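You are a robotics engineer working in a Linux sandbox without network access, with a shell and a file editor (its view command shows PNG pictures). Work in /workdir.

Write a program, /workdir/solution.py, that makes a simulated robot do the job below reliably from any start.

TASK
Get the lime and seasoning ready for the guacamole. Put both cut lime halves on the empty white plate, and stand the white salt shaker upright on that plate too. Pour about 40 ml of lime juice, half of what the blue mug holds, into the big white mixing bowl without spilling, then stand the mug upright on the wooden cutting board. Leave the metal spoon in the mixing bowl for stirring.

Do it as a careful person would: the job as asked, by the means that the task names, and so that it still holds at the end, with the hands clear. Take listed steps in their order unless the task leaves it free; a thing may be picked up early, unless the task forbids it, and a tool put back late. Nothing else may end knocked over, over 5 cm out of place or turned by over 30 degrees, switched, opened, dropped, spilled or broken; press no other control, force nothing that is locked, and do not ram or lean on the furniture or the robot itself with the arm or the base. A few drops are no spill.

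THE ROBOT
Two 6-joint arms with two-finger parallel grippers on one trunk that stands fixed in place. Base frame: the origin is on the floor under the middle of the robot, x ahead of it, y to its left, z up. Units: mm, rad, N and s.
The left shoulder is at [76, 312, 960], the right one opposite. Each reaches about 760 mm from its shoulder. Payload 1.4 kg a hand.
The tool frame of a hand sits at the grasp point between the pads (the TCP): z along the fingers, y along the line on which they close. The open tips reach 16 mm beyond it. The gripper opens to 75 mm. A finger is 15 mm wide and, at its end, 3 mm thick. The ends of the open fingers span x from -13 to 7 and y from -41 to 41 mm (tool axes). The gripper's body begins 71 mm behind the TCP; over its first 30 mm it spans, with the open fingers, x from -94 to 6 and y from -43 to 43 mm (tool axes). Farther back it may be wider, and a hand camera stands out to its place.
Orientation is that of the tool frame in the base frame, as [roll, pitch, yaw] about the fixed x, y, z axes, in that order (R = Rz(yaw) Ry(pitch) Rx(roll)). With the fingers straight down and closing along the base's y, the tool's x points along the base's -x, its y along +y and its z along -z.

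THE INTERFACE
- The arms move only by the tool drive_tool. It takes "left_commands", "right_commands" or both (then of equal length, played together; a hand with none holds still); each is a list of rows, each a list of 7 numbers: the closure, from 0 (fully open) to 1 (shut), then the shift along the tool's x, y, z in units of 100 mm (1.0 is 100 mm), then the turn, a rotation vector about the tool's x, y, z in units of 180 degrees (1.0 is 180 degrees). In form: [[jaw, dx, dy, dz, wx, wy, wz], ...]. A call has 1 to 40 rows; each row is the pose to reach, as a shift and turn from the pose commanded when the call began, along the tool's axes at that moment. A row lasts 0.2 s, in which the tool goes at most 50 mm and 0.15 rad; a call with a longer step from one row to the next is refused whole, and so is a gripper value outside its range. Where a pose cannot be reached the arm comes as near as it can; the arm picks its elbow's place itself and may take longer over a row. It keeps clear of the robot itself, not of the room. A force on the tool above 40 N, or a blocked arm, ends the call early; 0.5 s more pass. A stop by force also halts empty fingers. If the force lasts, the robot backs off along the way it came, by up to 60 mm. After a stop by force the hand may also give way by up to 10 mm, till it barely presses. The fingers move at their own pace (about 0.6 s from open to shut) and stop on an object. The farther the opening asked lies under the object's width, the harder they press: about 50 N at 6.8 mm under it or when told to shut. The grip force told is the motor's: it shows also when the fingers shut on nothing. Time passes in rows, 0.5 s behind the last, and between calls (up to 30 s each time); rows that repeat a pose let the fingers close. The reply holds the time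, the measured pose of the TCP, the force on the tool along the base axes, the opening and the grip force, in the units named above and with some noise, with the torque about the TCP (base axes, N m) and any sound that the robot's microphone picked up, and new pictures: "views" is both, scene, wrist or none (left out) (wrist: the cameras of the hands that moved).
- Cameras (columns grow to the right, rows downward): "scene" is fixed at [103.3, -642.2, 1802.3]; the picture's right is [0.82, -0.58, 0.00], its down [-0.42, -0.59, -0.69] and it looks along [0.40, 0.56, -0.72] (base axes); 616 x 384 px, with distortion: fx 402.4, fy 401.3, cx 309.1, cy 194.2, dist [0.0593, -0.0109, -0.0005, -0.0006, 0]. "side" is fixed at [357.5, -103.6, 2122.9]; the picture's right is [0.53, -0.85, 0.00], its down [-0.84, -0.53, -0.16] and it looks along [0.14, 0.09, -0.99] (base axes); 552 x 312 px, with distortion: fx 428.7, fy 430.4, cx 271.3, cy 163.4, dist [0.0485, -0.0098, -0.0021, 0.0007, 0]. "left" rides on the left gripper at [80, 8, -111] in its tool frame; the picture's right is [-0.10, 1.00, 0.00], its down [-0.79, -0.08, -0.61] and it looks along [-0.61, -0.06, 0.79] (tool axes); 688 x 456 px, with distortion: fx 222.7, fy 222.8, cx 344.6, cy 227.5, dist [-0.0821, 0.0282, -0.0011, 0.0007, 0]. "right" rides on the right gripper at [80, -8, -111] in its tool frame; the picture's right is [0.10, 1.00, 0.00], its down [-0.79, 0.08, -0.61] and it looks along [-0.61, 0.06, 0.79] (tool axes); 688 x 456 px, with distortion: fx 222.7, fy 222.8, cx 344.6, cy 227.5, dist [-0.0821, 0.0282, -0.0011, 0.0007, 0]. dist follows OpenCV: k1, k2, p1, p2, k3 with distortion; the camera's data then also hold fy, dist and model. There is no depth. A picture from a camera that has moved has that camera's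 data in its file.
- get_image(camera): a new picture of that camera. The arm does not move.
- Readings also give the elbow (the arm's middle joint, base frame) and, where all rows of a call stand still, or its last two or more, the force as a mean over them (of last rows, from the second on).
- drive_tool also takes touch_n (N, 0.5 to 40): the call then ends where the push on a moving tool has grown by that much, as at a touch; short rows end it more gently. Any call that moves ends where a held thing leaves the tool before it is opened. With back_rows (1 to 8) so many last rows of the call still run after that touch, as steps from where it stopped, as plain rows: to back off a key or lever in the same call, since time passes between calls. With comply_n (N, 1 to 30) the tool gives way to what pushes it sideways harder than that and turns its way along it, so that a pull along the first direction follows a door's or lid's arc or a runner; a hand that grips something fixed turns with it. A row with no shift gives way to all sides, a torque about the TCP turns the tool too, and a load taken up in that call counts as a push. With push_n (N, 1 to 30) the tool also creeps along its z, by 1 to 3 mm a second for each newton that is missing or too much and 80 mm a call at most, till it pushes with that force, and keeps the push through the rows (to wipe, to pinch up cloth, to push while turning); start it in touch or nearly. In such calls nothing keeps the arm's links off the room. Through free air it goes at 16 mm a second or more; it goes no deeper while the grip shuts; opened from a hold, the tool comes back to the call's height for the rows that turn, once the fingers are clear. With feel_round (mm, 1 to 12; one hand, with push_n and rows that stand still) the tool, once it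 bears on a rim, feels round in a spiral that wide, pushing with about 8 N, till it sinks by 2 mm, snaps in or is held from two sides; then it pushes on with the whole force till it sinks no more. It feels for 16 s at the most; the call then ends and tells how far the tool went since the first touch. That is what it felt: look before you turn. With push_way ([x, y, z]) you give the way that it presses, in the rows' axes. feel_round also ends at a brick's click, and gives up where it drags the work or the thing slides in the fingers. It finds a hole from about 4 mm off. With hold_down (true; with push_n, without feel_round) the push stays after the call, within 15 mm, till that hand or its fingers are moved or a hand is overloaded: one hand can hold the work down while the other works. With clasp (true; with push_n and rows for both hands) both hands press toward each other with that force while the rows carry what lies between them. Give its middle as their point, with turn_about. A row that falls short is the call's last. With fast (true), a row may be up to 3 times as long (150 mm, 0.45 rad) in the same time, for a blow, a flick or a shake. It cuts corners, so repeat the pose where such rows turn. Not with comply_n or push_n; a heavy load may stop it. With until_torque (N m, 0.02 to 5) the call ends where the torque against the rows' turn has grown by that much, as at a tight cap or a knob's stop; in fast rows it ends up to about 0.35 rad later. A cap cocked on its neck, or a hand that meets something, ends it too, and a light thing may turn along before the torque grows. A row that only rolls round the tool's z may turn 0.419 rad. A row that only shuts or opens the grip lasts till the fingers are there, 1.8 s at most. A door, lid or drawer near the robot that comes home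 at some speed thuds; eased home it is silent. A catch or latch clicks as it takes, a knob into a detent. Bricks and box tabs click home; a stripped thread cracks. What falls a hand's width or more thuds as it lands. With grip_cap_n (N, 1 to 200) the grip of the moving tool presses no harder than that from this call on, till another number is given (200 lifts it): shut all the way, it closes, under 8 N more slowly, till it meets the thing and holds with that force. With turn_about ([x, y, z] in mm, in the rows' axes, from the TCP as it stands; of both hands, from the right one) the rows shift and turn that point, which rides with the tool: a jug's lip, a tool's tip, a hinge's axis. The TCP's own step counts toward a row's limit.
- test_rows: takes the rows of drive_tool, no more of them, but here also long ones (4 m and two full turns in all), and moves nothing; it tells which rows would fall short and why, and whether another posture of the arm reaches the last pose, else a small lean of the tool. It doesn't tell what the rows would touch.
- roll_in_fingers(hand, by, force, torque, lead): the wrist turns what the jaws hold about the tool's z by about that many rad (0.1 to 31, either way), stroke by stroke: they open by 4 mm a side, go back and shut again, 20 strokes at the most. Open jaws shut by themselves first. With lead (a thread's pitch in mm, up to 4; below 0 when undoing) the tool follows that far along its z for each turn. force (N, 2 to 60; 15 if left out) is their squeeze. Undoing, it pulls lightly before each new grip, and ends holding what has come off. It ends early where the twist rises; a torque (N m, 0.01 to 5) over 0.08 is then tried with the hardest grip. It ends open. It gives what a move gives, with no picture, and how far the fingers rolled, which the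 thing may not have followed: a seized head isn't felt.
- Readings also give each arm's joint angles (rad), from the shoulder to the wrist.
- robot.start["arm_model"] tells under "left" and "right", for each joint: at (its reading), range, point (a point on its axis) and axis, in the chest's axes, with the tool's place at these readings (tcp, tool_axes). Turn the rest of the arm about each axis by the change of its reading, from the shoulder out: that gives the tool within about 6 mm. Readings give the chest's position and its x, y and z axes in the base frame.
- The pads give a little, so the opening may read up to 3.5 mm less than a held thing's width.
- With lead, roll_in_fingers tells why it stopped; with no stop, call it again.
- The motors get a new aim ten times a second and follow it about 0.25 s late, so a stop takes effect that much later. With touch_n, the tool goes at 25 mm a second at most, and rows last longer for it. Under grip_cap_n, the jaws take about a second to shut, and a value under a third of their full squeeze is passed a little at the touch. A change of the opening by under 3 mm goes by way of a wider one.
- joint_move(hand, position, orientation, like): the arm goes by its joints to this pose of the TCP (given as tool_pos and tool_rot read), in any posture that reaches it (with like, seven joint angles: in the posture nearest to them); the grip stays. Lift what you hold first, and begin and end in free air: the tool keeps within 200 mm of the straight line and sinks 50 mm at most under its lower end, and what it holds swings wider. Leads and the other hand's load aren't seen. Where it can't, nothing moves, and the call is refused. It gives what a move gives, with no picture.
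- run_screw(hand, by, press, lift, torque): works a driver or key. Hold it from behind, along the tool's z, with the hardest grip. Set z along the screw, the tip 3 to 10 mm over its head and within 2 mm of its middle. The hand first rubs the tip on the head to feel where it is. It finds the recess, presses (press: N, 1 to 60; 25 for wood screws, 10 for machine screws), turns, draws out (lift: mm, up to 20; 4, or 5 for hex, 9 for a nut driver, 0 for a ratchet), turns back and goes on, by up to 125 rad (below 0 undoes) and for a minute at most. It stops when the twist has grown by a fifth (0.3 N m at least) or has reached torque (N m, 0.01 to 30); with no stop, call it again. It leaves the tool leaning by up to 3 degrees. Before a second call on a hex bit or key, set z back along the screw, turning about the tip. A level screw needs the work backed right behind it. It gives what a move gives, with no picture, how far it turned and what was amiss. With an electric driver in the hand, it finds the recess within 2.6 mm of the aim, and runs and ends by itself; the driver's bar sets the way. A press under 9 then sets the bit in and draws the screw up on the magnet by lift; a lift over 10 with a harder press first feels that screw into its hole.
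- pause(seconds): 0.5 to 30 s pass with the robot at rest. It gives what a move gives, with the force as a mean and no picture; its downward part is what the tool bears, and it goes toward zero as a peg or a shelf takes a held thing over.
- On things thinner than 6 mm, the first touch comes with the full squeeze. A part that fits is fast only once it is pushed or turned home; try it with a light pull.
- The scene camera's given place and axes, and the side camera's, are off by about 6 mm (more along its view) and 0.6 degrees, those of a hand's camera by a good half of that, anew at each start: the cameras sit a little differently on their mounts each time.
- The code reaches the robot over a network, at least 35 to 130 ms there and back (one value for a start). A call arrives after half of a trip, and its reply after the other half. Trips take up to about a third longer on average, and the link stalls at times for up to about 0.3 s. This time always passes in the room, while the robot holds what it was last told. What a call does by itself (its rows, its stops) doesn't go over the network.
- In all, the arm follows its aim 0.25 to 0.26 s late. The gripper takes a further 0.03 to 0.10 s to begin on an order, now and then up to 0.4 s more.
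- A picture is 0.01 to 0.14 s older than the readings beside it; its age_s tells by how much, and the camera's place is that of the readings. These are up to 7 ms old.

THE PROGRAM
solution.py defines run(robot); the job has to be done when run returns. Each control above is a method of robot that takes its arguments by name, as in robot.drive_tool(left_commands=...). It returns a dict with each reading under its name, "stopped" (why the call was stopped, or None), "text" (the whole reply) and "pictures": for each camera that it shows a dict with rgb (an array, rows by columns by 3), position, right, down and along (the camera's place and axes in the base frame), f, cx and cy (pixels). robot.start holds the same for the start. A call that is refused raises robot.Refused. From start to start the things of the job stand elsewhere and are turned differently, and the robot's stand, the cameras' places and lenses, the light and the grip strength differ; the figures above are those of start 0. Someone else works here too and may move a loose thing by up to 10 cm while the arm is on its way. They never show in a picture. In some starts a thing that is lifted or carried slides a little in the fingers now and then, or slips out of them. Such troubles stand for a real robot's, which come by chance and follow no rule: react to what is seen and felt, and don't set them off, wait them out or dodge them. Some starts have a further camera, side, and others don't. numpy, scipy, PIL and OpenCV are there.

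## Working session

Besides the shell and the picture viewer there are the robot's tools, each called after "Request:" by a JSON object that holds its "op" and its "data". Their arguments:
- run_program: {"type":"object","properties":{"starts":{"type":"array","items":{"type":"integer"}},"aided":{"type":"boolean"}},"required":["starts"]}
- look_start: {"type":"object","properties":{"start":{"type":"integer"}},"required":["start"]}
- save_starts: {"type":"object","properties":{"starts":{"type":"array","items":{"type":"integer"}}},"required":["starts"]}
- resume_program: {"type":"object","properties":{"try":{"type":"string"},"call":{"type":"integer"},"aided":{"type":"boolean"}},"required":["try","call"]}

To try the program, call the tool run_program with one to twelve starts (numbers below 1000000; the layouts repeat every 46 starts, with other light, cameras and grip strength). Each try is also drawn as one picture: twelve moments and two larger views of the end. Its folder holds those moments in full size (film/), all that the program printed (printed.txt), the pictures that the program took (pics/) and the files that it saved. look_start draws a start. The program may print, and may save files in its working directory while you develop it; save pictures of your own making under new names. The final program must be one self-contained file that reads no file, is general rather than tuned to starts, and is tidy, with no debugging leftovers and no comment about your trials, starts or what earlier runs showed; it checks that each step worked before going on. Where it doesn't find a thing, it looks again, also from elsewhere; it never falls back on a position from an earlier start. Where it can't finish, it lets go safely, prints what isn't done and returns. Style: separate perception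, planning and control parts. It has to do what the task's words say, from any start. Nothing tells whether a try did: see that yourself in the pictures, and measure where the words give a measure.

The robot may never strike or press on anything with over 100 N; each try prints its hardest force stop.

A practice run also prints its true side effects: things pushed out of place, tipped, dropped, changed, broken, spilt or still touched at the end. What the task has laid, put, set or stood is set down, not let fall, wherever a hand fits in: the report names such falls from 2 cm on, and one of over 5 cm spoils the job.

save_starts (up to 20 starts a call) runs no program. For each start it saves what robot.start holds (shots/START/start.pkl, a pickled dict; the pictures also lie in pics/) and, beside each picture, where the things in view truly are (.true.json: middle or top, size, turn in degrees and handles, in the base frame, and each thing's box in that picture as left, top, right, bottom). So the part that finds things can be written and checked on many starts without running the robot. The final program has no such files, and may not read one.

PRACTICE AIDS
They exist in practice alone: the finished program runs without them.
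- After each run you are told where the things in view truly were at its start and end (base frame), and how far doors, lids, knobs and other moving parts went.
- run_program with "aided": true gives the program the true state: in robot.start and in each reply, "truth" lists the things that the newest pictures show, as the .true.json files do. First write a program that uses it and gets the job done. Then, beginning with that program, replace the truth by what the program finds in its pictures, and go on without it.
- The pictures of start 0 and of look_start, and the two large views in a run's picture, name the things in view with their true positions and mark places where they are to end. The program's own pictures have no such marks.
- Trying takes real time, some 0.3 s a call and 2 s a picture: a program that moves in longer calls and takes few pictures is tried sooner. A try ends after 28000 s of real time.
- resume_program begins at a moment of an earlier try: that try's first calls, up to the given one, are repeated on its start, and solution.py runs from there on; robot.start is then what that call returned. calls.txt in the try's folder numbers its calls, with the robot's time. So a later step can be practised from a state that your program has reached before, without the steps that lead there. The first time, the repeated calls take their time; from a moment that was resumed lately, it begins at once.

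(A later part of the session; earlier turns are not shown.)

```bash
cd /workdir && cat src/b_perception.py
```

```text
# ======================================================================================
# PERCEPTION: outlines of the shapes are matched to colour edges; one Kalman filter holds
# the things' poses together with the errors of the arms and of the cameras
# ======================================================================================

# Weights of log red, green and blue, and the values that count as "not" and "quite" that colour.
COLOURS = {"wood": ((1, -1, 0), 0.1, 0.45), "white": ((-1, 0, 1), -0.75, -0.15), "blue": ((-1, 0, 1), -0.7, 0.3),
           "green": ((-2, 3, -1), 0.1, 0.8), "metal": ((-1, 1, 0), -0.5, -0.05), "dark": ((-2, -0.5, 1.5), -7, -3)}
ARM_SPREAD = np.r_[np.array([0.5, 0.8, 0.8, 4, 2, 1.5]) * DEG, 10, 6, 6, np.array([0.4, 0.6, 0.3]) * DEG]
PLAY_SPREAD = np.r_[1.2, 1.2, 1.2, np.full(3, 0.3 * DEG)]
MOUNT_SPREAD = np.r_[2.3, 2.3, 4.5, np.full(3, 0.3 * DEG)]
FIXED_SPREAD = np.r_[6, 6, 12, np.full(3, 0.6 * DEG)]
COMPASS = np.arange(-180, 180, 4) * DEG
# The evidence needed to call a thing found; 1 is a whole, clear outline in one picture.
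FOUND = {"board": 0.2, "bowl": 0.3, "plate": 0.2, "mug": 0.3, "salt": 0.35, "lime": 0.4, "spoon": 0.3}


def sample(image, pixels):
    """The image's values at pixels [rows, columns, 2]."""
    pixels = np.float32(pixels)
    parts = [cv2.remap(image, pixels[i:i + 30000], None, cv2.INTER_LINEAR, borderMode=cv2.BORDER_REPLICATE)
             for i in range(0, len(pixels), 30000)]
    return np.concatenate(parts)


def grid(middle, half, step):
    xs, ys = (np.arange(m - h, m + h + 1, step) for m, h in zip(middle, half))
    return np.stack(np.meshgrid(xs, ys, [0.0]), -1).reshape(-1, 3)


def camera_pose(picture):
    left, _, right = np.linalg.svd(np.c_[picture["right"], picture["down"], picture["along"]])
    pose = shift(picture["position"])
    pose[:3, :3] = left @ right
    return pose


class View:
    """One picture: its lens, its colour maps, and what is known to stand in front of what."""

    def __init__(self, name, picture):
        self.name = name
        self.given = camera_pose(picture)
        self.pose = self.given
        self.focal = np.array([picture["f"], picture.get("fy", picture["f"])])
        self.centre = np.array([picture["cx"], picture["cy"]])
        self.distortion = np.array(picture.get("dist", np.zeros(5)), float)
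        self.rgb = cv2.GaussianBlur(np.float32(picture["rgb"]), (0, 0), 0.7)
        self.size = np.array(self.rgb.shape[1::-1])
        logs = np.log(self.rgb + 6)
        self.maps = {colour: np.clip((logs @ np.float32(weights) - low) / (high - low), 0, 1)
                     for colour, (weights, low, high) in COLOURS.items()}
        self.depth = self.paint = None

    @property
    def eye(self):
        return self.pose[:3, 3]

    def project(self, points):
        """Pixels of points; those beside or behind the camera fall outside the picture."""
        local = (points - self.eye) @ self.pose[:3, :3]
        ahead = np.maximum(local[..., 2], np.hypot(local[..., 0], local[..., 1]) / 2.4 + 1e-9)
        x, y = local[..., 0] / ahead, local[..., 1] / ahead
        k1, k2, p1, p2, k3 = self.distortion
        r = x * x + y * y
        gain = 1 + r * (k1 + r * (k2 + r * k3))
        bent = [x * gain + 2 * p1 * x * y + p2 * (r + 2 * x * x), y * gain + p1 * (r + 2 * y * y) + 2 * p2 * x * y]
        return np.stack(bent, -1) * self.focal + self.centre

    def trace(self, points, normals):
        """Pixels of points, and the pixels that they move for each mm along their normals."""
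        pixels = self.project(points)
        return pixels, (self.project(points + 0.1 * normals) - pixels) * 10

    def outline(self, solid, pose, gap):
        """The outline of a solid at a pose, in the base frame, with points gap pixels apart."""
        points, normals = solid.outline(carry(inverse(pose), [self.eye])[0], gap / self.focal[0])
        return carry(pose, points), normals @ pose[:3, :3].T

    def cover(self, solids, spheres):
        """Draw (solid, pose, colour) and the arms' spheres into a depth picture."""
        drawn = [(np.linalg.norm(carry(pose, [solid.middle]) - self.eye) * (colour != "dark") + 1e4 * flat,
                  self.project(self.outline(solid, pose, 5)[0]), list(COLOURS).index(colour))
                 for solid, pose, colour, flat in solids]
        for centre, radius in ((sphere[:3], sphere[3]) for sphere in spheres):
            distance = np.linalg.norm(centre - self.eye)
            across = unit(np.cross(centre - self.eye, [0.3, 0.5, 0.8]))
            rim = ring(radius + 6, 0, 0, 10)[:, :2] @ [across, np.cross(unit(centre - self.eye), across)]
            if (centre - self.eye) @ self.pose[:3, 2] > 0:
                drawn.append((distance, self.project(centre + rim), list(COLOURS).index("dark")))
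        self.depth = np.full(self.rgb.shape[:2], 1e5, np.float32)
        self.paint = np.full(self.rgb.shape[:2], 255, np.uint8)
        for distance, polygon, paint in sorted(drawn, key=lambda item: -item[0]):
            if len(polygon) > 2:
                polygon = [np.rint(polygon).astype(np.int32)]
                cv2.fillPoly(self.depth, polygon, float(distance))
                cv2.fillPoly(self.paint, polygon, paint)
        self.depth = cv2.erode(self.depth, np.ones((5, 5), np.uint8))

    def cells(self, pixels):
        index = np.clip(np.rint(pixels), 0, self.size - 1).astype(int)
        return index[..., 1], index[..., 0]

    def shows(self, pixels, distance):
        """Whether these pixels are in the picture with nothing known nearer than the distance."""
        inside = np.all((pixels > 4) & (pixels < self.size - 5), -1)
        return inside & (self.depth[self.cells(pixels)] > distance - 1)

    def shows_edge(self, pixels, steps, distance, colour):
        """As shows, and with another colour behind the edge."""
        behind = self.paint[self.cells(pixels + 3 * unit(steps))]
        return self.shows(pixels, distance) & (behind != list(COLOURS).index(colour))

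    def contrast(self, colour, pixels, steps, inward, outward):
        """How much more of the colour lies so many mm inside these edge points than outside."""
        scale = np.maximum(np.linalg.norm(steps, axis=-1, keepdims=True), 1e-6)
        inner = sample(self.maps[colour], pixels - steps * np.maximum(inward, 1.0 / scale))
        outer = sample(self.maps[colour], pixels + steps * np.maximum(outward, 2.0 / scale))
        return np.clip(inner - outer, -0.2, 0.4)

    def find_edges(self, colour, pixels, ways, windows):
        """Pixels along each way to the edge where the colour ends, and the size of that step."""
        far = int(np.ceil(windows.max()))
        offsets = np.arange(-far, far + 1.0)
        line = sample(self.maps[colour], pixels[:, None] + np.arange(-far - 3, far + 4.0)[:, None] * ways[:, None])
        steps = cv2.filter2D(line, -1, np.float32([[1, 1, 1, 0, -1, -1, -1]]) / 3)[:, 3:-3]
        merit = np.minimum(steps, 0.5 + 0.1 * steps) * np.exp(-0.5 * (offsets / windows[:, None]) ** 2)
        best = np.where(np.abs(offsets) <= windows[:, None], merit, -1).argmax(1)
        fine = np.arange(-2.5, 2.6, 0.5)
        line = sample(self.rgb, pixels[:, None] + (offsets[best, None] + fine)[..., None] * ways[:, None])
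        slope = np.linalg.norm(line[:, 2:] - line[:, :-2], axis=2)
        slope = np.maximum(slope - 0.7 * slope.max(1, keepdims=True), 0) + 1e-9
        return offsets[best] + slope @ fine[1:-1] / slope.sum(1), steps[np.arange(len(best)), best]


@dataclass
class Marks:
    """Outline points of one thing in one picture."""
    name: str
    colour: str
    points: np.ndarray
    normals: np.ndarray
    share: float  # the part of the whole outline that they are
    motion: np.ndarray  # how each moves, relative to the camera, with the filter's state


def motion_of(points, pose, slope):
    """How points of a body move with the state, given how its pose does."""
    return slope[None, :3] + np.cross(slope[3:].T[None], (points - pose[:3, 3])[:, None]).swapaxes(1, 2)


class World:
    """What is known about the things, the arms and the cameras."""

    def __init__(self):
        self.slots, self.mean, self.cov = {}, np.zeros(0), np.zeros((0, 0))
        self.anchors, self.holders = {}, {}
        self.read, self.opening, self.mounts = {}, {}, {}
        self.handle_votes = np.zeros(len(COMPASS))
        self.random = np.random.default_rng(0)
        for hand in HANDS:
            self.reset(hand + " arm", ARM_SPREAD)
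            self.reset(hand + " play", PLAY_SPREAD)
            self.reset(hand, MOUNT_SPREAD)
        for camera in ("scene", "side"):
            self.reset(camera, FIXED_SPREAD)

    # ---- the state

    def reset(self, name, spread):
        if name not in self.slots:
            self.slots[name] = np.arange(len(spread)) + len(self.mean)
            self.mean, self.cov = np.pad(self.mean, (0, len(spread))), np.pad(self.cov, (0, len(spread)))
        slot = self.slots[name]
        self.mean[slot] = self.cov[slot] = self.cov[:, slot] = 0
        self.loosen(name, spread)

    def loosen(self, name, spread):
        slot = self.slots[name]
        self.cov[slot, slot] += np.square(spread)

    def note_arm(self, hand, pose, opening):
        """New readings; the play of the joints is forgotten with the way gone."""
        if hand in self.read:
            moved = twist_between(self.read[hand], pose)
            kept = np.exp(-(np.linalg.norm(moved[:3]) + 200 * np.linalg.norm(moved[3:])) / 300)
            slot = self.slots[hand + " play"]
            self.mean[slot] *= kept
            self.cov[slot] *= kept
            self.cov[:, slot] *= kept
            self.loosen(hand + " play", PLAY_SPREAD * np.sqrt(1 - kept**2))
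        self.read[hand], self.opening[hand] = pose, opening

    def put(self, name, pose, spread=8.0, tilt=0.0):
        """The thing rests about here."""
        turn = 0.0 if shape_of(name).round else min(spread, 8.0) * DEG
        self.anchors[name], self.holders[name] = pose, None
        self.reset(name, [spread, spread, 0.3 + 30 * tilt, tilt, tilt, turn])
        if name == "mug":
            self.handle_votes = 0.1 * np.cos(COMPASS - bearing(pose[:3, 0]))

    def put_in_hand(self, name, hand, pose_in_hand, spread=3.0, turn=4 * DEG):
        self.anchors[name], self.holders[name] = pose_in_hand, hand
        self.reset(name, [spread, spread, spread, turn, turn, turn])

    def forget(self, name):
        self.anchors.pop(name, None)
        self.holders.pop(name, None)

    def load_of(self, hand):
        return next((name for name, holder in self.holders.items() if holder == hand), None)

    # ---- poses that follow from the state

    def arm(self, hand, state=None):
        state = self.mean if state is None else state
        return Arm(hand, state[self.slots[hand + " arm"]], state[self.slots[hand + " play"]])

    def tool(self, hand, state=None):
        return self.arm(hand, state).true_pose(self.read[hand])

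    def angles(self, hand):
        return self.arm(hand).true_angles(self.read[hand])

    def spheres(self, hand):
        return np.vstack(arm_spheres(hand, self.arm(hand).frames(self.angles(hand)), self.opening[hand]))

    def in_hand(self, name, state=None):
        return nudged(self.anchors[name], (self.mean if state is None else state)[self.slots[name]])

    def pose(self, name, state=None):
        hand = self.holders[name]
        return self.tool(hand, state) @ self.in_hand(name, state) if hand else self.in_hand(name, state)

    def place(self, name):
        return self.pose(name)[:3, 3]

    def camera(self, view, state=None):
        error = nudged(np.eye(4), (self.mean if state is None else state)[self.slots[view.name]])
        if view.name in HANDS:
            return self.tool(view.name, state) @ self.mounts[view.name] @ error
        return view.given @ error

    def slope(self, pose_of, slots, hand):
        """The twist of a pose for each unit of the state."""
        slope, here = np.zeros((6, len(self.mean))), pose_of(self.mean)
        slots = slots + ([hand + " arm", hand + " play"] if hand in HANDS else [])
        for i in np.concatenate([self.slots[name] for name in slots]):
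            state = self.mean.copy()
            state[i] += 1e-4
            slope[:, i] = twist_between(here, pose_of(state)) / 1e-4
        return slope

    def on_board(self, places, inset=0.0):
        local = carry(inverse(self.pose("board")), np.reshape(places, (-1, 3)))
        return np.all(np.abs(local[:, :2]) < BOARD_HALF - inset, 1).reshape(np.shape(places)[:-1])

    def grounded(self, places, thing):
        """These places at the height of whatever would carry the thing there."""
        places = np.array(places, float)
        places[..., 2] = np.where(self.on_board(places), BOARD_TOP, COUNTER_TOP)
        for name in ("plate", "bowl"):
            if name in self.anchors and name != thing:
                inside = np.linalg.norm((places - self.place(name))[..., :2], axis=-1) < 90
                places[..., 2] = np.where(inside, self.place(name)[2] + PLATE_FLOOR, places[..., 2])
        return places

    # ---- pictures

    def prepare(self, view, without=None):
        """Set the picture's camera pose and what hides what in it, without one thing or solid."""
        view.pose = self.camera(view)
        solids = [(solid, self.pose(name), shape_of(name).colour, name == "plate")
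                  for name in self.anchors if name not in ("board", without)
                  for solid in shape_of(name).solids if solid is not without]
        spheres = []
        for hand in HANDS:
            tool = self.tool(hand)
            solids += [(solid, tool, "dark", False) for solid in PALM_SOLIDS if hand == view.name]
            solids += [(solid, tool @ shift([0, side * self.opening[hand] / 2, 0]), "dark", False)
                       for side, solid in FINGER_SOLIDS.items() if hand == view.name]
            if hand != view.name:
                spheres += list(self.spheres(hand))
        view.cover(solids, spheres)

    def thing_marks(self, view, slopes):
        marks = []
        for name in self.anchors:
            shape, pose = shape_of(name), self.pose(name)
            parts, count = [], 1e-9
            for solid in shape.solids:
                points, normals = view.outline(solid, pose, 8 if name == "board" else 3)
                distance = np.linalg.norm(carry(pose, [solid.middle]) - view.eye)
                distance += {"board": 2e4, "plate": 1e4}.get(name, 0)
                keep = view.shows_edge(*view.trace(points, normals), distance, shape.colour)
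                parts.append(np.c_[points, normals][keep])
                count += len(points)
            parts = np.vstack(parts)
            if len(parts) >= 5:
                points, normals = np.hsplit(parts[::1 + len(parts) // 100], 2)
                motion = motion_of(points, pose, slopes[name]) - motion_of(points, view.pose, slopes["camera"])
                marks.append(Marks(name, shape.colour, points, normals, len(parts) / count, motion))
        return marks

    def finger_marks(self, view, slopes):
        tool, points, normals = self.tool(view.name), [], []
        for side, (k, (start, end)) in itertools.product((-1, 1), enumerate(FINGER_EDGES)):
            line = carry(tool, (beads(start, end, 3.0)[1:, :3] + [0, self.opening[view.name] / 2, 0]) * [1, side, 1])
            normal = unit(np.cross(line - view.eye, line[-1] - line[0]))
            points.append(line)
            normals.append(normal * np.sign(normal @ tool[:3, 1] * side * (1 if k < 2 else -1))[:, None])
        points, normals = np.vstack(points), np.vstack(normals)
        motion = motion_of(points, tool, slopes["tool"]) - motion_of(points, view.pose, slopes["camera"])
        return [Marks("fingers", "dark", points, normals, 1.0, motion)]

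    def rough_fit(self, view, marks):
        """Try many states that the filter deems possible; go to the one that fits best."""
        values, vectors = np.linalg.eigh(self.cov)
        root = vectors * np.sqrt(np.maximum(values, 0))
        thinned = [(m, slice(None, None, 1 + len(m.points) // 30)) for m in marks]
        traces = [view.trace(m.points[k], m.normals[k]) for m, k in thinned]
        doubt = np.vstack([np.einsum("ni,nij->nj", m.normals[k], m.motion[k]) @ root
                           * np.linalg.norm(steps, axis=1)[:, None] for (m, k), (_, steps) in zip(thinned, traces)])
        _, sizes, ways = np.linalg.svd(doubt / np.sqrt(len(doubt)), full_matrices=False)
        if sizes[0] < 2.0:
            return
        ways, best = ways[:6] @ root.T, np.zeros(len(sizes[:6]))
        for width, count in ((1.2, 2500), (0.4, 800), (0.15, 400)):
            blur = np.clip(width * sizes[0] / 4, 2.0, 7.0)
            scatter = np.minimum(1.2, width * sizes[0] / np.maximum(sizes[:6], 1e-6))
            tries = best + np.r_[[0 * best], self.random.normal(size=(count, len(best))) * scatter]
            merit = -0.15 * np.sum(tries**2, 1)
            for (m, k), (_, steps) in zip(thinned, traces):
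                pixels = view.project(m.points[k] + np.einsum("nij,sj->sni", m.motion[k] @ ways.T, tries))
                merit += view.contrast(m.colour, pixels, unit(steps), blur, blur).sum(1)
            best = tries[merit.argmax()]
        self.mean = self.mean + best @ ways

    def fine_fit(self, view, marks_of, slopes, prior):
        """Pull the outlines onto the edges; tell for each thing how much shows and how well it fits."""
        fits, cov = {}, self.cov
        for turn, (pixel_window, window) in enumerate(((9, 6), (7, 4), (5, 3), (3, 2), (3, 2))):
            if turn % 2 == 0:
                self.prepare(view)
            view.pose = self.camera(view)
            rows, misses, scales, widths, weights = [], [], [], [], []
            for m in marks_of(view, slopes):
                pixels, steps = view.trace(m.points, m.normals)
                scale = np.linalg.norm(steps, axis=1)
                width = np.clip(window * scale, pixel_window, 2.5 * pixel_window)
                miss, step = view.find_edges(m.colour, pixels, unit(steps), width)
                clear = step > 0.1
                fits[m.name] = (m.share, np.mean(clear & (np.abs(miss) < np.maximum(1.5, 1.8 * scale))))
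                trusted = turn < 3 or fits[m.name][1] > 0.35
                rows.append(np.einsum("ni,nij->nj", m.normals, m.motion) * scale[:, None])
                misses.append(miss)
                widths.append(width / 3)
                weights.append(trusted * clear * min(1, 30 / len(miss)) / (1.2**2 + (0.8 * scale) ** 2))
            if not rows:
                break
            rows, misses, widths, weights = (np.concatenate(a) for a in (rows, misses, widths, weights))
            start = self.mean
            for _ in range(4):
                weight = weights / (1 + ((misses - rows @ (self.mean - start)) / widths) ** 2) ** 2
                cov = np.linalg.solve(np.eye(len(prior)) + self.cov @ (rows.T * weight) @ rows, self.cov)
                self.mean = prior + cov @ (rows.T * weight) @ (misses + rows @ (start - prior))
        self.cov = (cov + cov.T) / 2
        self.prepare(view)
        return fits

    def absorb(self, view):
        """Update all that is known by a picture that was taken with the arms where they are."""
        slopes = {name: self.slope(lambda state: self.pose(name, state), [name], self.holders[name])
                  for name in self.anchors}
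        slopes["camera"] = self.slope(lambda state: self.camera(view, state), [view.name], view.name)
        prior = self.mean
        self.prepare(view)
        marks = self.thing_marks(view, slopes)
        if marks:
            self.rough_fit(view, marks)
        fits = self.fine_fit(view, self.thing_marks, slopes, prior)
        if "mug" in fits and fits["mug"][1] > 0.4 and not self.holders["mug"]:
            self.vote_on_handle(view)
        return fits

    def absorb_all(self, views):
        """Absorb pictures; tell for each thing how surely they show it (above 0) or its absence."""
        sureness = dict.fromkeys(self.anchors, 0.0)
        for view in views:
            for name, (share, fit) in self.absorb(view).items():
                sureness[name] += share * (fit - 0.4)
        return sureness

    def vote_on_handle(self, view):
        """Turn the mug to where the pictures so far show its handle, or could be hiding it."""
        self.prepare(view, without=MUG_EAR)
        poses = shift(self.place("mug")) @ spin(2, COMPASS)
        self.handle_votes = 0.9 * self.handle_votes + self.evidence("mug", [MUG_EAR], poses, [view], 2.5)
        turn = wrap(COMPASS[self.handle_votes.argmax()] - bearing(self.pose("mug")[:3, 0]))
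        if abs(turn) > 12 * DEG:
            self.anchors["mug"] = self.anchors["mug"] @ spin(2, turn)
            self.loosen("mug", [0, 0, 0, 0, 0, 8 * DEG])
        self.prepare(view)

    def calibrate_mount(self, view):
        """Find how a hand's camera sits on its mount from the outline of the open fingers."""
        slopes = {"tool": self.slope(lambda state: self.tool(view.name, state), [], view.name),
                  "camera": self.slope(lambda state: self.camera(view, state), [view.name], view.name)}
        self.fine_fit(view, self.finger_marks, slopes, self.mean)

    # ---- searching

    def evidence(self, name, solids, poses, views, slack):
        """For each pose, the sum over the views of how well the outline fits, to within slack mm."""
        colour, total = shape_of(name).colour, np.zeros(len(poses))
        for view in views:
            eyes = carry(inverse(poses), [view.eye])[:, 0]
            merit, count = np.zeros(len(poses)), np.full(len(poses), 1e-9)
            groups = np.unique(np.rint(unit(eyes) * 5) @ [1, 11, 121], return_inverse=True)[1]
            for solid, group in itertools.product(solids, range(groups.max() + 1)):
                members = np.flatnonzero(groups == group)
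                eye = eyes[members].mean(0)
                size = np.ptp(solid.corners, axis=0)
                points, normals = solid.outline(eye, np.linalg.norm(size) / np.linalg.norm(eye - solid.middle) / 14)
                if len(points) < 3:
                    continue
                turned = normals @ np.swapaxes(poses[members, :3, :3], 1, 2)
                pixels, steps = view.trace(carry(poses[members], points), turned)
                distance = np.linalg.norm(eyes[members] - solid.middle, axis=1)[:, None]
                seen = view.shows_edge(pixels, steps, distance + 2e4 * (name in ("board", "plate")), colour)
                contrast = view.contrast(colour, pixels, steps, min(slack, size[1] / 4), slack + 1)
                merit[members] += np.sum(seen * (contrast - 0.08), 1) / 0.32
                count[members] += len(points)
            total += merit / count
        return total

    def search(self, name, places, views, step, turns=(0.0,)):
        """The best pose of the thing with its foot near one of these places, and the evidence for it."""
        shape = shape_of(name)
        for view in views:
            self.prepare(view, without=name)
        poses = (shift(places)[:, None] @ spin(2, np.array(turns))).reshape(-1, 4, 4)
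        merit = self.evidence(name, shape.solids[:1], poses, views, step * 0.7)
        best = poses[np.argsort(-merit)[:40]]
        if len(shape.solids) > 1:
            best = (best[:, None] @ spin(2, COMPASS)).reshape(-1, 4, 4)
        merit = self.evidence(name, shape.solids, best, views, step * 0.6)
        return best[merit.argmax()], merit.max()

    def vacant(self, name, places):
        """Those of the places where no other small thing stands."""
        keep = np.ones(len(places), bool)
        for other in self.anchors:
            if other != name and other not in ("board", "plate") and not self.holders[other]:
                apart = np.linalg.norm((places - self.place(other))[:, :2], axis=1)
                keep &= apart > FOOTPRINT[kind_of(other)] + FOOTPRINT[kind_of(name)] - 10
        return places[keep]

    def look_for(self, name, views, near=None, radius=None):
        """Search a thing near a place, or wherever it may stand; tell whether it was found."""
        step = {"board": 14.0, "plate": 8.0, "bowl": 7.0}.get(name, 5.0)
        turns = {"board": np.arange(-30, 31, 5), "spoon": np.arange(0, 180, 45)}.get(name, np.zeros(1)) * DEG
        if near is not None:
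            places = grid(near, (radius, radius), step)
            places = places[np.linalg.norm((places - near)[:, :2], axis=1) < radius]
        elif name == "board":
            places = grid((620, 100), (250, 600), step)
        else:
            places = grid(self.place("board"), BOARD_HALF + ((40, 380) if name == "plate" else 20), step)
        if name in ("board", "plate"):
            places[:, 2] = COUNTER_TOP
            places = places if name == "board" else places[~self.on_board(places, -40)]
        else:
            places = self.vacant(name, self.grounded(places, name))
        pose, merit = self.search(name, places, views, step, turns)
        if merit > FOUND[kind_of(name)]:
            self.put(name, pose, 25.0 if len(views) == 1 else 10.0)
        return merit > FOUND[kind_of(name)]

    def survey(self, views):
        """Find all things that aren't known yet, the big ones first; tell which are still missing."""
        fixed = [view for view in views if view.name not in HANDS]
        for view in fixed:
            if "board" in self.anchors or self.look_for("board", [view]):
                for name in ("bowl", "mug"):
                    if name not in self.anchors:
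                        self.look_for(name, [view])
                self.absorb(view)
        if "board" in self.anchors:
            for view in views[len(fixed):]:
                self.absorb(view)
            for name in THINGS:
                if name not in self.anchors:
                    self.look_for(name, views)
            for view in views:
                self.absorb(view)
        return [name for name in THINGS if name not in self.anchors]
```

```bash
cd /workdir && cat src/c_planning.py
```

```text
# ======================================================================================
# PLANNING: many candidate poses are rated by reach and clearance; ways go by joint angles
# ======================================================================================

ROOMY = 45.0  # a gap that is as good as any larger one
TRAVEL_GAP = 22.0
HOVER = 65.0  # how far before a grasp or a setting down the straight way begins
POUR_TILTS = np.array([82, 66, 48]) * DEG
PARKED = {hand: hand_pose((270, -380 * MIRROR[hand], 1150), 0.0, 35 * DEG) for hand in HANDS}


@dataclass
class Grip:
    opening: float  # on the way to the thing
    release: float  # on the way from it
    force: float
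    widths: tuple  # the openings that a good hold may read


GRIPS = {"lime": Grip(74, 62, 14, (38, 54)), "salt": Grip(72, 60, 25, (33, 44)),
         "mug": Grip(40, 36, 60, (0.8, 22)), "spoon": Grip(32, 24, 20, (0.8, 15))}


class Room:
    """What an arm has to keep clear of."""

    def __init__(self, world, hand, without=()):
        names = [name for name in world.anchors if name not in without and world.holders[name] != hand]
        self.to_board = inverse(world.pose("board"))
        self.walls = [(inverse(world.pose(name)), shape_of(name).walls) for name in names if shape_of(name).walls]
        self.balls = [placed(world.pose(name), shape_of(name).knobs) for name in names
                      if shape_of(name).knobs is not None]
        self.balls += [world.spheres(other) + [0, 0, 0, 15] for other in HANDS if other != hand]

    def ground_gap(self, spheres):
        """The least gap to counter and board."""
        beyond = np.abs(carry(self.to_board, spheres[..., :3]) - UP * BOARD_THICKNESS / 2)
        beyond -= np.r_[BOARD_HALF, BOARD_THICKNESS / 2]
        board = np.linalg.norm(np.maximum(beyond, 0), axis=-1) + np.minimum(beyond.max(-1), 0)
        return (np.minimum(board, spheres[..., 2] - COUNTER_TOP) - spheres[..., 3]).min(-1)

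    def thing_gap(self, spheres):
        """The least gap to the things, to the other arm and to whatever stands behind the board."""
        centres, radii = spheres[..., :3].reshape(-1, 3), spheres[..., 3].ravel()
        gap = np.minimum(ROOMY + radii, BOARD_HALF[0] + 25 - carry(self.to_board, centres)[:, 0])
        for to_thing, walls in self.walls:
            local = carry(to_thing, centres)
            near = np.flatnonzero(np.linalg.norm(local, axis=1) < 150 + ROOMY + radii)
            section = np.c_[np.hypot(local[near, 0], local[near, 1]), local[near, 2]]
            for r0, z0, r1, z1, thickness in walls:
                start, run = np.array([r0, z0]), np.array([r1 - r0, z1 - z0])
                nearest = start + np.clip((section - start) @ run / (run @ run), 0, 1)[:, None] * run
                gap[near] = np.minimum(gap[near], np.linalg.norm(section - nearest, axis=1) - thickness)
        for balls in self.balls:
            low, high = (balls[:, :3] - balls[:, 3:]).min(0), (balls[:, :3] + balls[:, 3:]).max(0)
            near = np.flatnonzero(np.linalg.norm(centres - np.clip(centres, low, high), axis=1) < ROOMY + radii)
            gap[near] = np.minimum(gap[near], (cdist(centres[near], balls[:, :3]) - balls[:, 3]).min(1))
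        return (gap - radii).reshape(spheres.shape[:-1]).min(-1)

    def gap(self, spheres):
        return np.minimum(self.ground_gap(spheres), self.thing_gap(spheres))


def worry(margin, scale=5.0):
    """The cost of a small margin; endless where none is left."""
    return np.where(margin > 0, np.exp(-np.maximum(margin, 0) / scale), np.inf)


def backed_off(tool, distance):
    """Tool poses drawn back along the fingers and upward."""
    return shift(distance * unit(0.6 * UP - tool[..., :3, 2])) @ tool


def headings_for(hand, place, span=70, step=7):
    return bearing(place - ARM_BASE[hand]) + np.arange(-span, span + 1, step) * DEG


def turned_to(poses, in_hand, headings):
    """Each pose of a held thing, turned about the vertical till the hand has each of the headings."""
    across = (poses @ inverse(in_hand))[..., :3, 1]
    turns = headings - (bearing(across) - np.pi / 2)[:, None]
    feet = shift(poses[:, None, :3, 3])
    return (feet @ spin(2, turns) @ inverse(feet) @ poses[:, None]).reshape(-1, 4, 4)


def straight_way(arm, start, goal):
    """Joint angles along the straight way between two tool poses."""
    twist = twist_between(start, goal)
    count = 1 + int(max(np.linalg.norm(twist[:3]) / 4, np.linalg.norm(twist[3:]) / DEG))
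    return arm.solve(np.array([nudged(start, twist * k) for k in np.linspace(0, 1, count + 1)]))[0]


class Planner:
    """Plans for one arm in the room as it is known now."""

    def __init__(self, world, hand, without=()):
        self.world, self.hand, self.arm = world, hand, world.arm(hand)
        self.room = Room(world, hand, without)

    def cost(self, tools, opening):
        """How near tool poses are to the arm's limits and to bumping into something."""
        angles, slack = self.arm.solve(tools)
        cost = worry(slack - 0.5)
        able = np.isfinite(cost)
        if able.any():
            body, fingers = arm_spheres(self.hand, self.arm.frames(angles[able]), opening)
            cost[able] += (2 * worry(self.room.gap(body)) + worry(self.room.thing_gap(fingers), 4.0)
                           + 0.1 * ((angles[able, 4] - np.pi / 2) ** 2 + 0.3 * angles[able, 5] ** 2))
        return cost

    def visit_cost(self, tools, opening):
        """The cost of coming to tool poses along the straight way."""
        cost = self.cost(tools, opening)
        for distance in (12, 25, 45, HOVER):
            able = np.isfinite(cost)
            cost[able] += 0.15 * self.cost(backed_off(tools[able], distance), opening)
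        return cost

    def setting(self, name, in_hand, poses, costs):
        """The best of these poses for a held thing, turned as suits the arm, and its cost."""
        headings = headings_for(self.hand, poses[0, :3, 3], 60, 10)
        poses, costs = turned_to(poses, in_hand, headings), np.repeat(costs, len(headings))
        costs = costs + self.visit_cost(poses @ inverse(in_hand), GRIPS[kind_of(name)].release)
        able = np.isfinite(costs)
        if able.any():
            costs[able] += worry(self.room.thing_gap(placed(poses[able], shape_of(name).spheres)) + 2, 8.0)
        return poses[costs.argmin()], costs.min()

    def raised(self, angles, height):
        """A posture with the tool so much higher, drawn toward the robot as far as that needs."""
        tool = self.arm.frames(angles)[3]
        inward = level(bearing(ARM_BASE[self.hand] - tool[:3, 3]))
        across = np.cross(inward, UP)
        options = [nudged(tool, np.r_[height * UP + back * inward, -across * rise * DEG])
                   for back, rise in itertools.product((0, 20, 45, 80, 130), (0, 10, 20))]
        found, slack = self.arm.solve(np.array(options))
        return found[np.argmax(np.minimum(slack, 3))]

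    def detours(self, start, goal):
        heights = (0, 30, 60, 100, 150, 200)
        outs, ins = ([end] + [self.raised(end, height) for height in heights[1:]] for end in (start, goal))
        for i, j in sorted(itertools.product(range(len(heights)), repeat=2), key=lambda ij: sum(ij) + max(ij)):
            yield [start, outs[i], ins[j], goal]
        parked = self.arm.solve(PARKED[self.hand])[0]
        for i, j in itertools.product((1, 3, 5), repeat=2):
            yield [start, outs[i], np.r_[outs[i][0], parked[1:]], np.r_[ins[j][0], parked[1:]], ins[j], goal]

    def route(self, goal, opening):
        """Joint angles from where the arm is to a tool pose, clear of everything and no higher than needed."""
        start, (goal, slack) = self.world.angles(self.hand), self.arm.solve(goal)
        if slack < -4:
            raise Trouble("the place is out of reach")
        load = self.world.load_of(self.hand)
        best, best_lack = None, np.inf
        for stops in self.detours(start, goal):
            path = np.vstack([np.linspace(a, b, 2 + int(np.abs(b - a).max() / 0.02)) for a, b in zip(stops, stops[1:])])
            frames = self.arm.frames(path)
            parts = list(arm_spheres(self.hand, frames, opening))
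            if load:
                poses = frames[3] @ self.world.in_hand(load)
                parts.append(placed(poses, shape_of(load).spheres))
                if load == "mug" and tilt_of(poses).max() > max(25 * DEG, tilt_of(poses[[0, -1]]).max() + DEG):
                    continue
            way = np.r_[0, np.cumsum(np.linalg.norm(np.diff(frames[3][:, :3, 3], axis=0), axis=1))]
            gaps = np.array([self.room.gap(spheres) for spheres in parts])
            wanted = np.minimum(np.minimum(gaps[:, :1] + 0.2 * way, gaps[:, -1:] + 0.2 * (way[-1] - way)), TRAVEL_GAP)
            lack = (wanted - gaps).max()
            if lack < best_lack:
                best, best_lack = path, lack
            if lack < 2:
                break
        if best_lack > TRAVEL_GAP / 2:
            raise Trouble("there is no free way")
        return best


def grasp_families(name, pose, hand, by_handle):
    """Lists of tool poses; those of one list leave the thing in the hand in much the same way."""
    kind, foot = kind_of(name), pose[:3, 3]
    headings = headings_for(hand, foot)
    if kind == "lime":
        return [(hand_pose(foot + 22 * UP, headings, pitch * DEG), 0.0) for pitch in (20, 28, 35, 41, 46, 50, 53)]
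    if kind == "salt":
        return [(hand_pose(foot + height * UP, headings, pitch * DEG) @ shift([3, 0, -depth]), cost)
                for height, depth, cost in ((68, 0, 0.0), (79, 4, 0.1), (84, 10, 0.5))
                for pitch in (40, 50, 58, 65, 71, 76, 80, 83)]
    if kind == "mug" and by_handle:
        return [(pose @ hand_pose([[61, 0, 55]], np.pi, pitch * DEG), 0.0) for pitch in (40, 48, 55, 62, 68, 74)]
    if kind == "mug":
        return [(hand_pose(foot + (MUG_HEIGHT - 11) * UP + side * MUG_WALL * level(part + np.pi / 2), part, pitch * DEG)
                 @ shift([2, 0, -2]), 0.0)
                for side in (-1, 1) for pitch in (25, 35, 45, 55, 62) for part in np.array_split(headings, 3)]
    raise ValueError(kind)


def plan_grasp(world, name, goal, hands=HANDS, by_handle=True):
    """The hand and the tool pose that are best for taking the thing and for the goal after that.

    goal(planner, in_hand) tells the cost of what is to be done with the thing so held.
    """
    pose, best = world.pose(name), (np.inf, None, None)
    for hand in hands:
        taker, carrier = Planner(world, hand), Planner(world, hand, without=[name])
        options = []
        for tools, extra in grasp_families(name, pose, hand, by_handle):
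            costs = taker.visit_cost(tools, GRIPS[kind_of(name)].opening) + extra
            options.append((costs.min(), tools[costs.argmin()]))
        for cost, tool in sorted(options, key=lambda option: option[0]):
            if cost < best[0]:
                best = min(best, (cost + goal(carrier, inverse(tool) @ pose), hand, tool), key=lambda b: b[0])
    return best


def plate_spots(world, name):
    """Upright poses on the plate that leave room for the other things, and their costs."""
    middle = world.place("plate") + PLATE_FLOOR * UP
    there = [world.place(other) for other in LIMES if other != name and on_plate(world, other)]
    if name == "salt":
        spots = middle + np.vstack([[0, 0, 0], ring(15, 0, 0, 8)[:, :3], ring(28, 0, 0, 16)[:, :3]])
        return shift(spots), np.zeros(len(spots))
    spots = middle + ring(43, 0, 0, 20)[:, :3]
    costs = -0.001 * (spots - middle)[:, 0] + 0.05
    for other in there:
        costs += ((np.linalg.norm((spots - other)[:, :2], axis=1) - 76) / 20) ** 2
    return shift(spots), costs


def on_plate(world, name):
    if name not in world.anchors or world.holders[name]:
        return False
    return np.linalg.norm((world.place(name) - world.place("plate"))[:2]) < (42 if name == "salt" else 68)


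def board_spots(world, name, near, step=30):
    """Upright poses on the board, well away from its edges and from the other things, and their costs."""
    spots = grid(world.place("board"), BOARD_HALF, step) + BOARD_TOP * UP
    spots = np.vstack([[near[0], near[1], BOARD_TOP], spots])
    spots = spots[world.on_board(spots, FOOTPRINT[kind_of(name)] + 20)]
    for other in world.anchors:
        if other not in (name, "board", "plate"):
            reach = BOWL_RADIUS if other == "bowl" else FOOTPRINT[kind_of(other)]
            spots = spots[np.linalg.norm((spots - world.place(other))[:, :2], axis=1) > reach + FOOTPRINT[kind_of(name)] + 15]
    costs = np.linalg.norm((spots - near)[:, :2], axis=1) / 400
    order = np.argsort(costs)[:30]
    return shift(spots[order]), costs[order]


@dataclass
class Pour:
    """Ways of tilting the mug sideways about its lip; each field may hold many."""
    lip: np.ndarray  # where the lip is
    way: np.ndarray  # the bearing toward which the mug tilts
    side: np.ndarray  # 1 or -1: the lip is a quarter turn left or right of the handle

    def __getitem__(self, index):
        return Pour(self.lip[index], self.way[index], self.side[index])

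    def pose(self, tilt):
        """The mug's pose at a tilt; the lip is held higher while the foot still hangs low."""
        rise = max(0.0, 60 * (np.cos(tilt) - np.cos(66 * DEG)))
        return (shift(self.lip + rise * UP) @ spin(2, self.way) @ spin(1, tilt)
                @ shift([-MUG_WALL, 0, -MUG_HEIGHT]) @ spin(2, -self.side * np.pi / 2))


def plan_pour(planner, in_hand):
    """The best way to pour with the mug so held, and its cost."""
    rim = planner.world.place("bowl") + BOWL_HEIGHT * UP
    offsets = np.vstack([[0, 0, 0], ring(25, 0, 0, 6)[:, :3], ring(50, 0, 0, 12)[:, :3]])
    radial = bearing(rim - ARM_BASE[planner.hand])
    options = np.array([np.r_[offset + height * UP, radial - side * way * DEG, side] for offset in offsets
                        for height in (15, 35, 50, 65) for way in range(70, 170, 10) for side in (-1, 1)])
    pours = Pour(rim + options[:, :3], options[:, 3], options[:, 4])
    landing = np.linalg.norm(options[:, :2] + 12 * level(pours.way)[:, :2], axis=1)
    costs = (landing / 60) ** 4 + options[:, 2] / 150
    for tilt in POUR_TILTS:
        able = np.flatnonzero(np.isfinite(costs))
        if len(able):
            costs[able] += planner.cost(pours[able].pose(tilt) @ inverse(in_hand), 14) / 2
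            able = able[np.isfinite(costs[able])]
        if len(able):
            costs[able] += worry(planner.room.gap(placed(pours[able].pose(tilt), SHAPES["mug"].spheres)), 8.0)
    return pours[costs.argmin()], costs.min()
```

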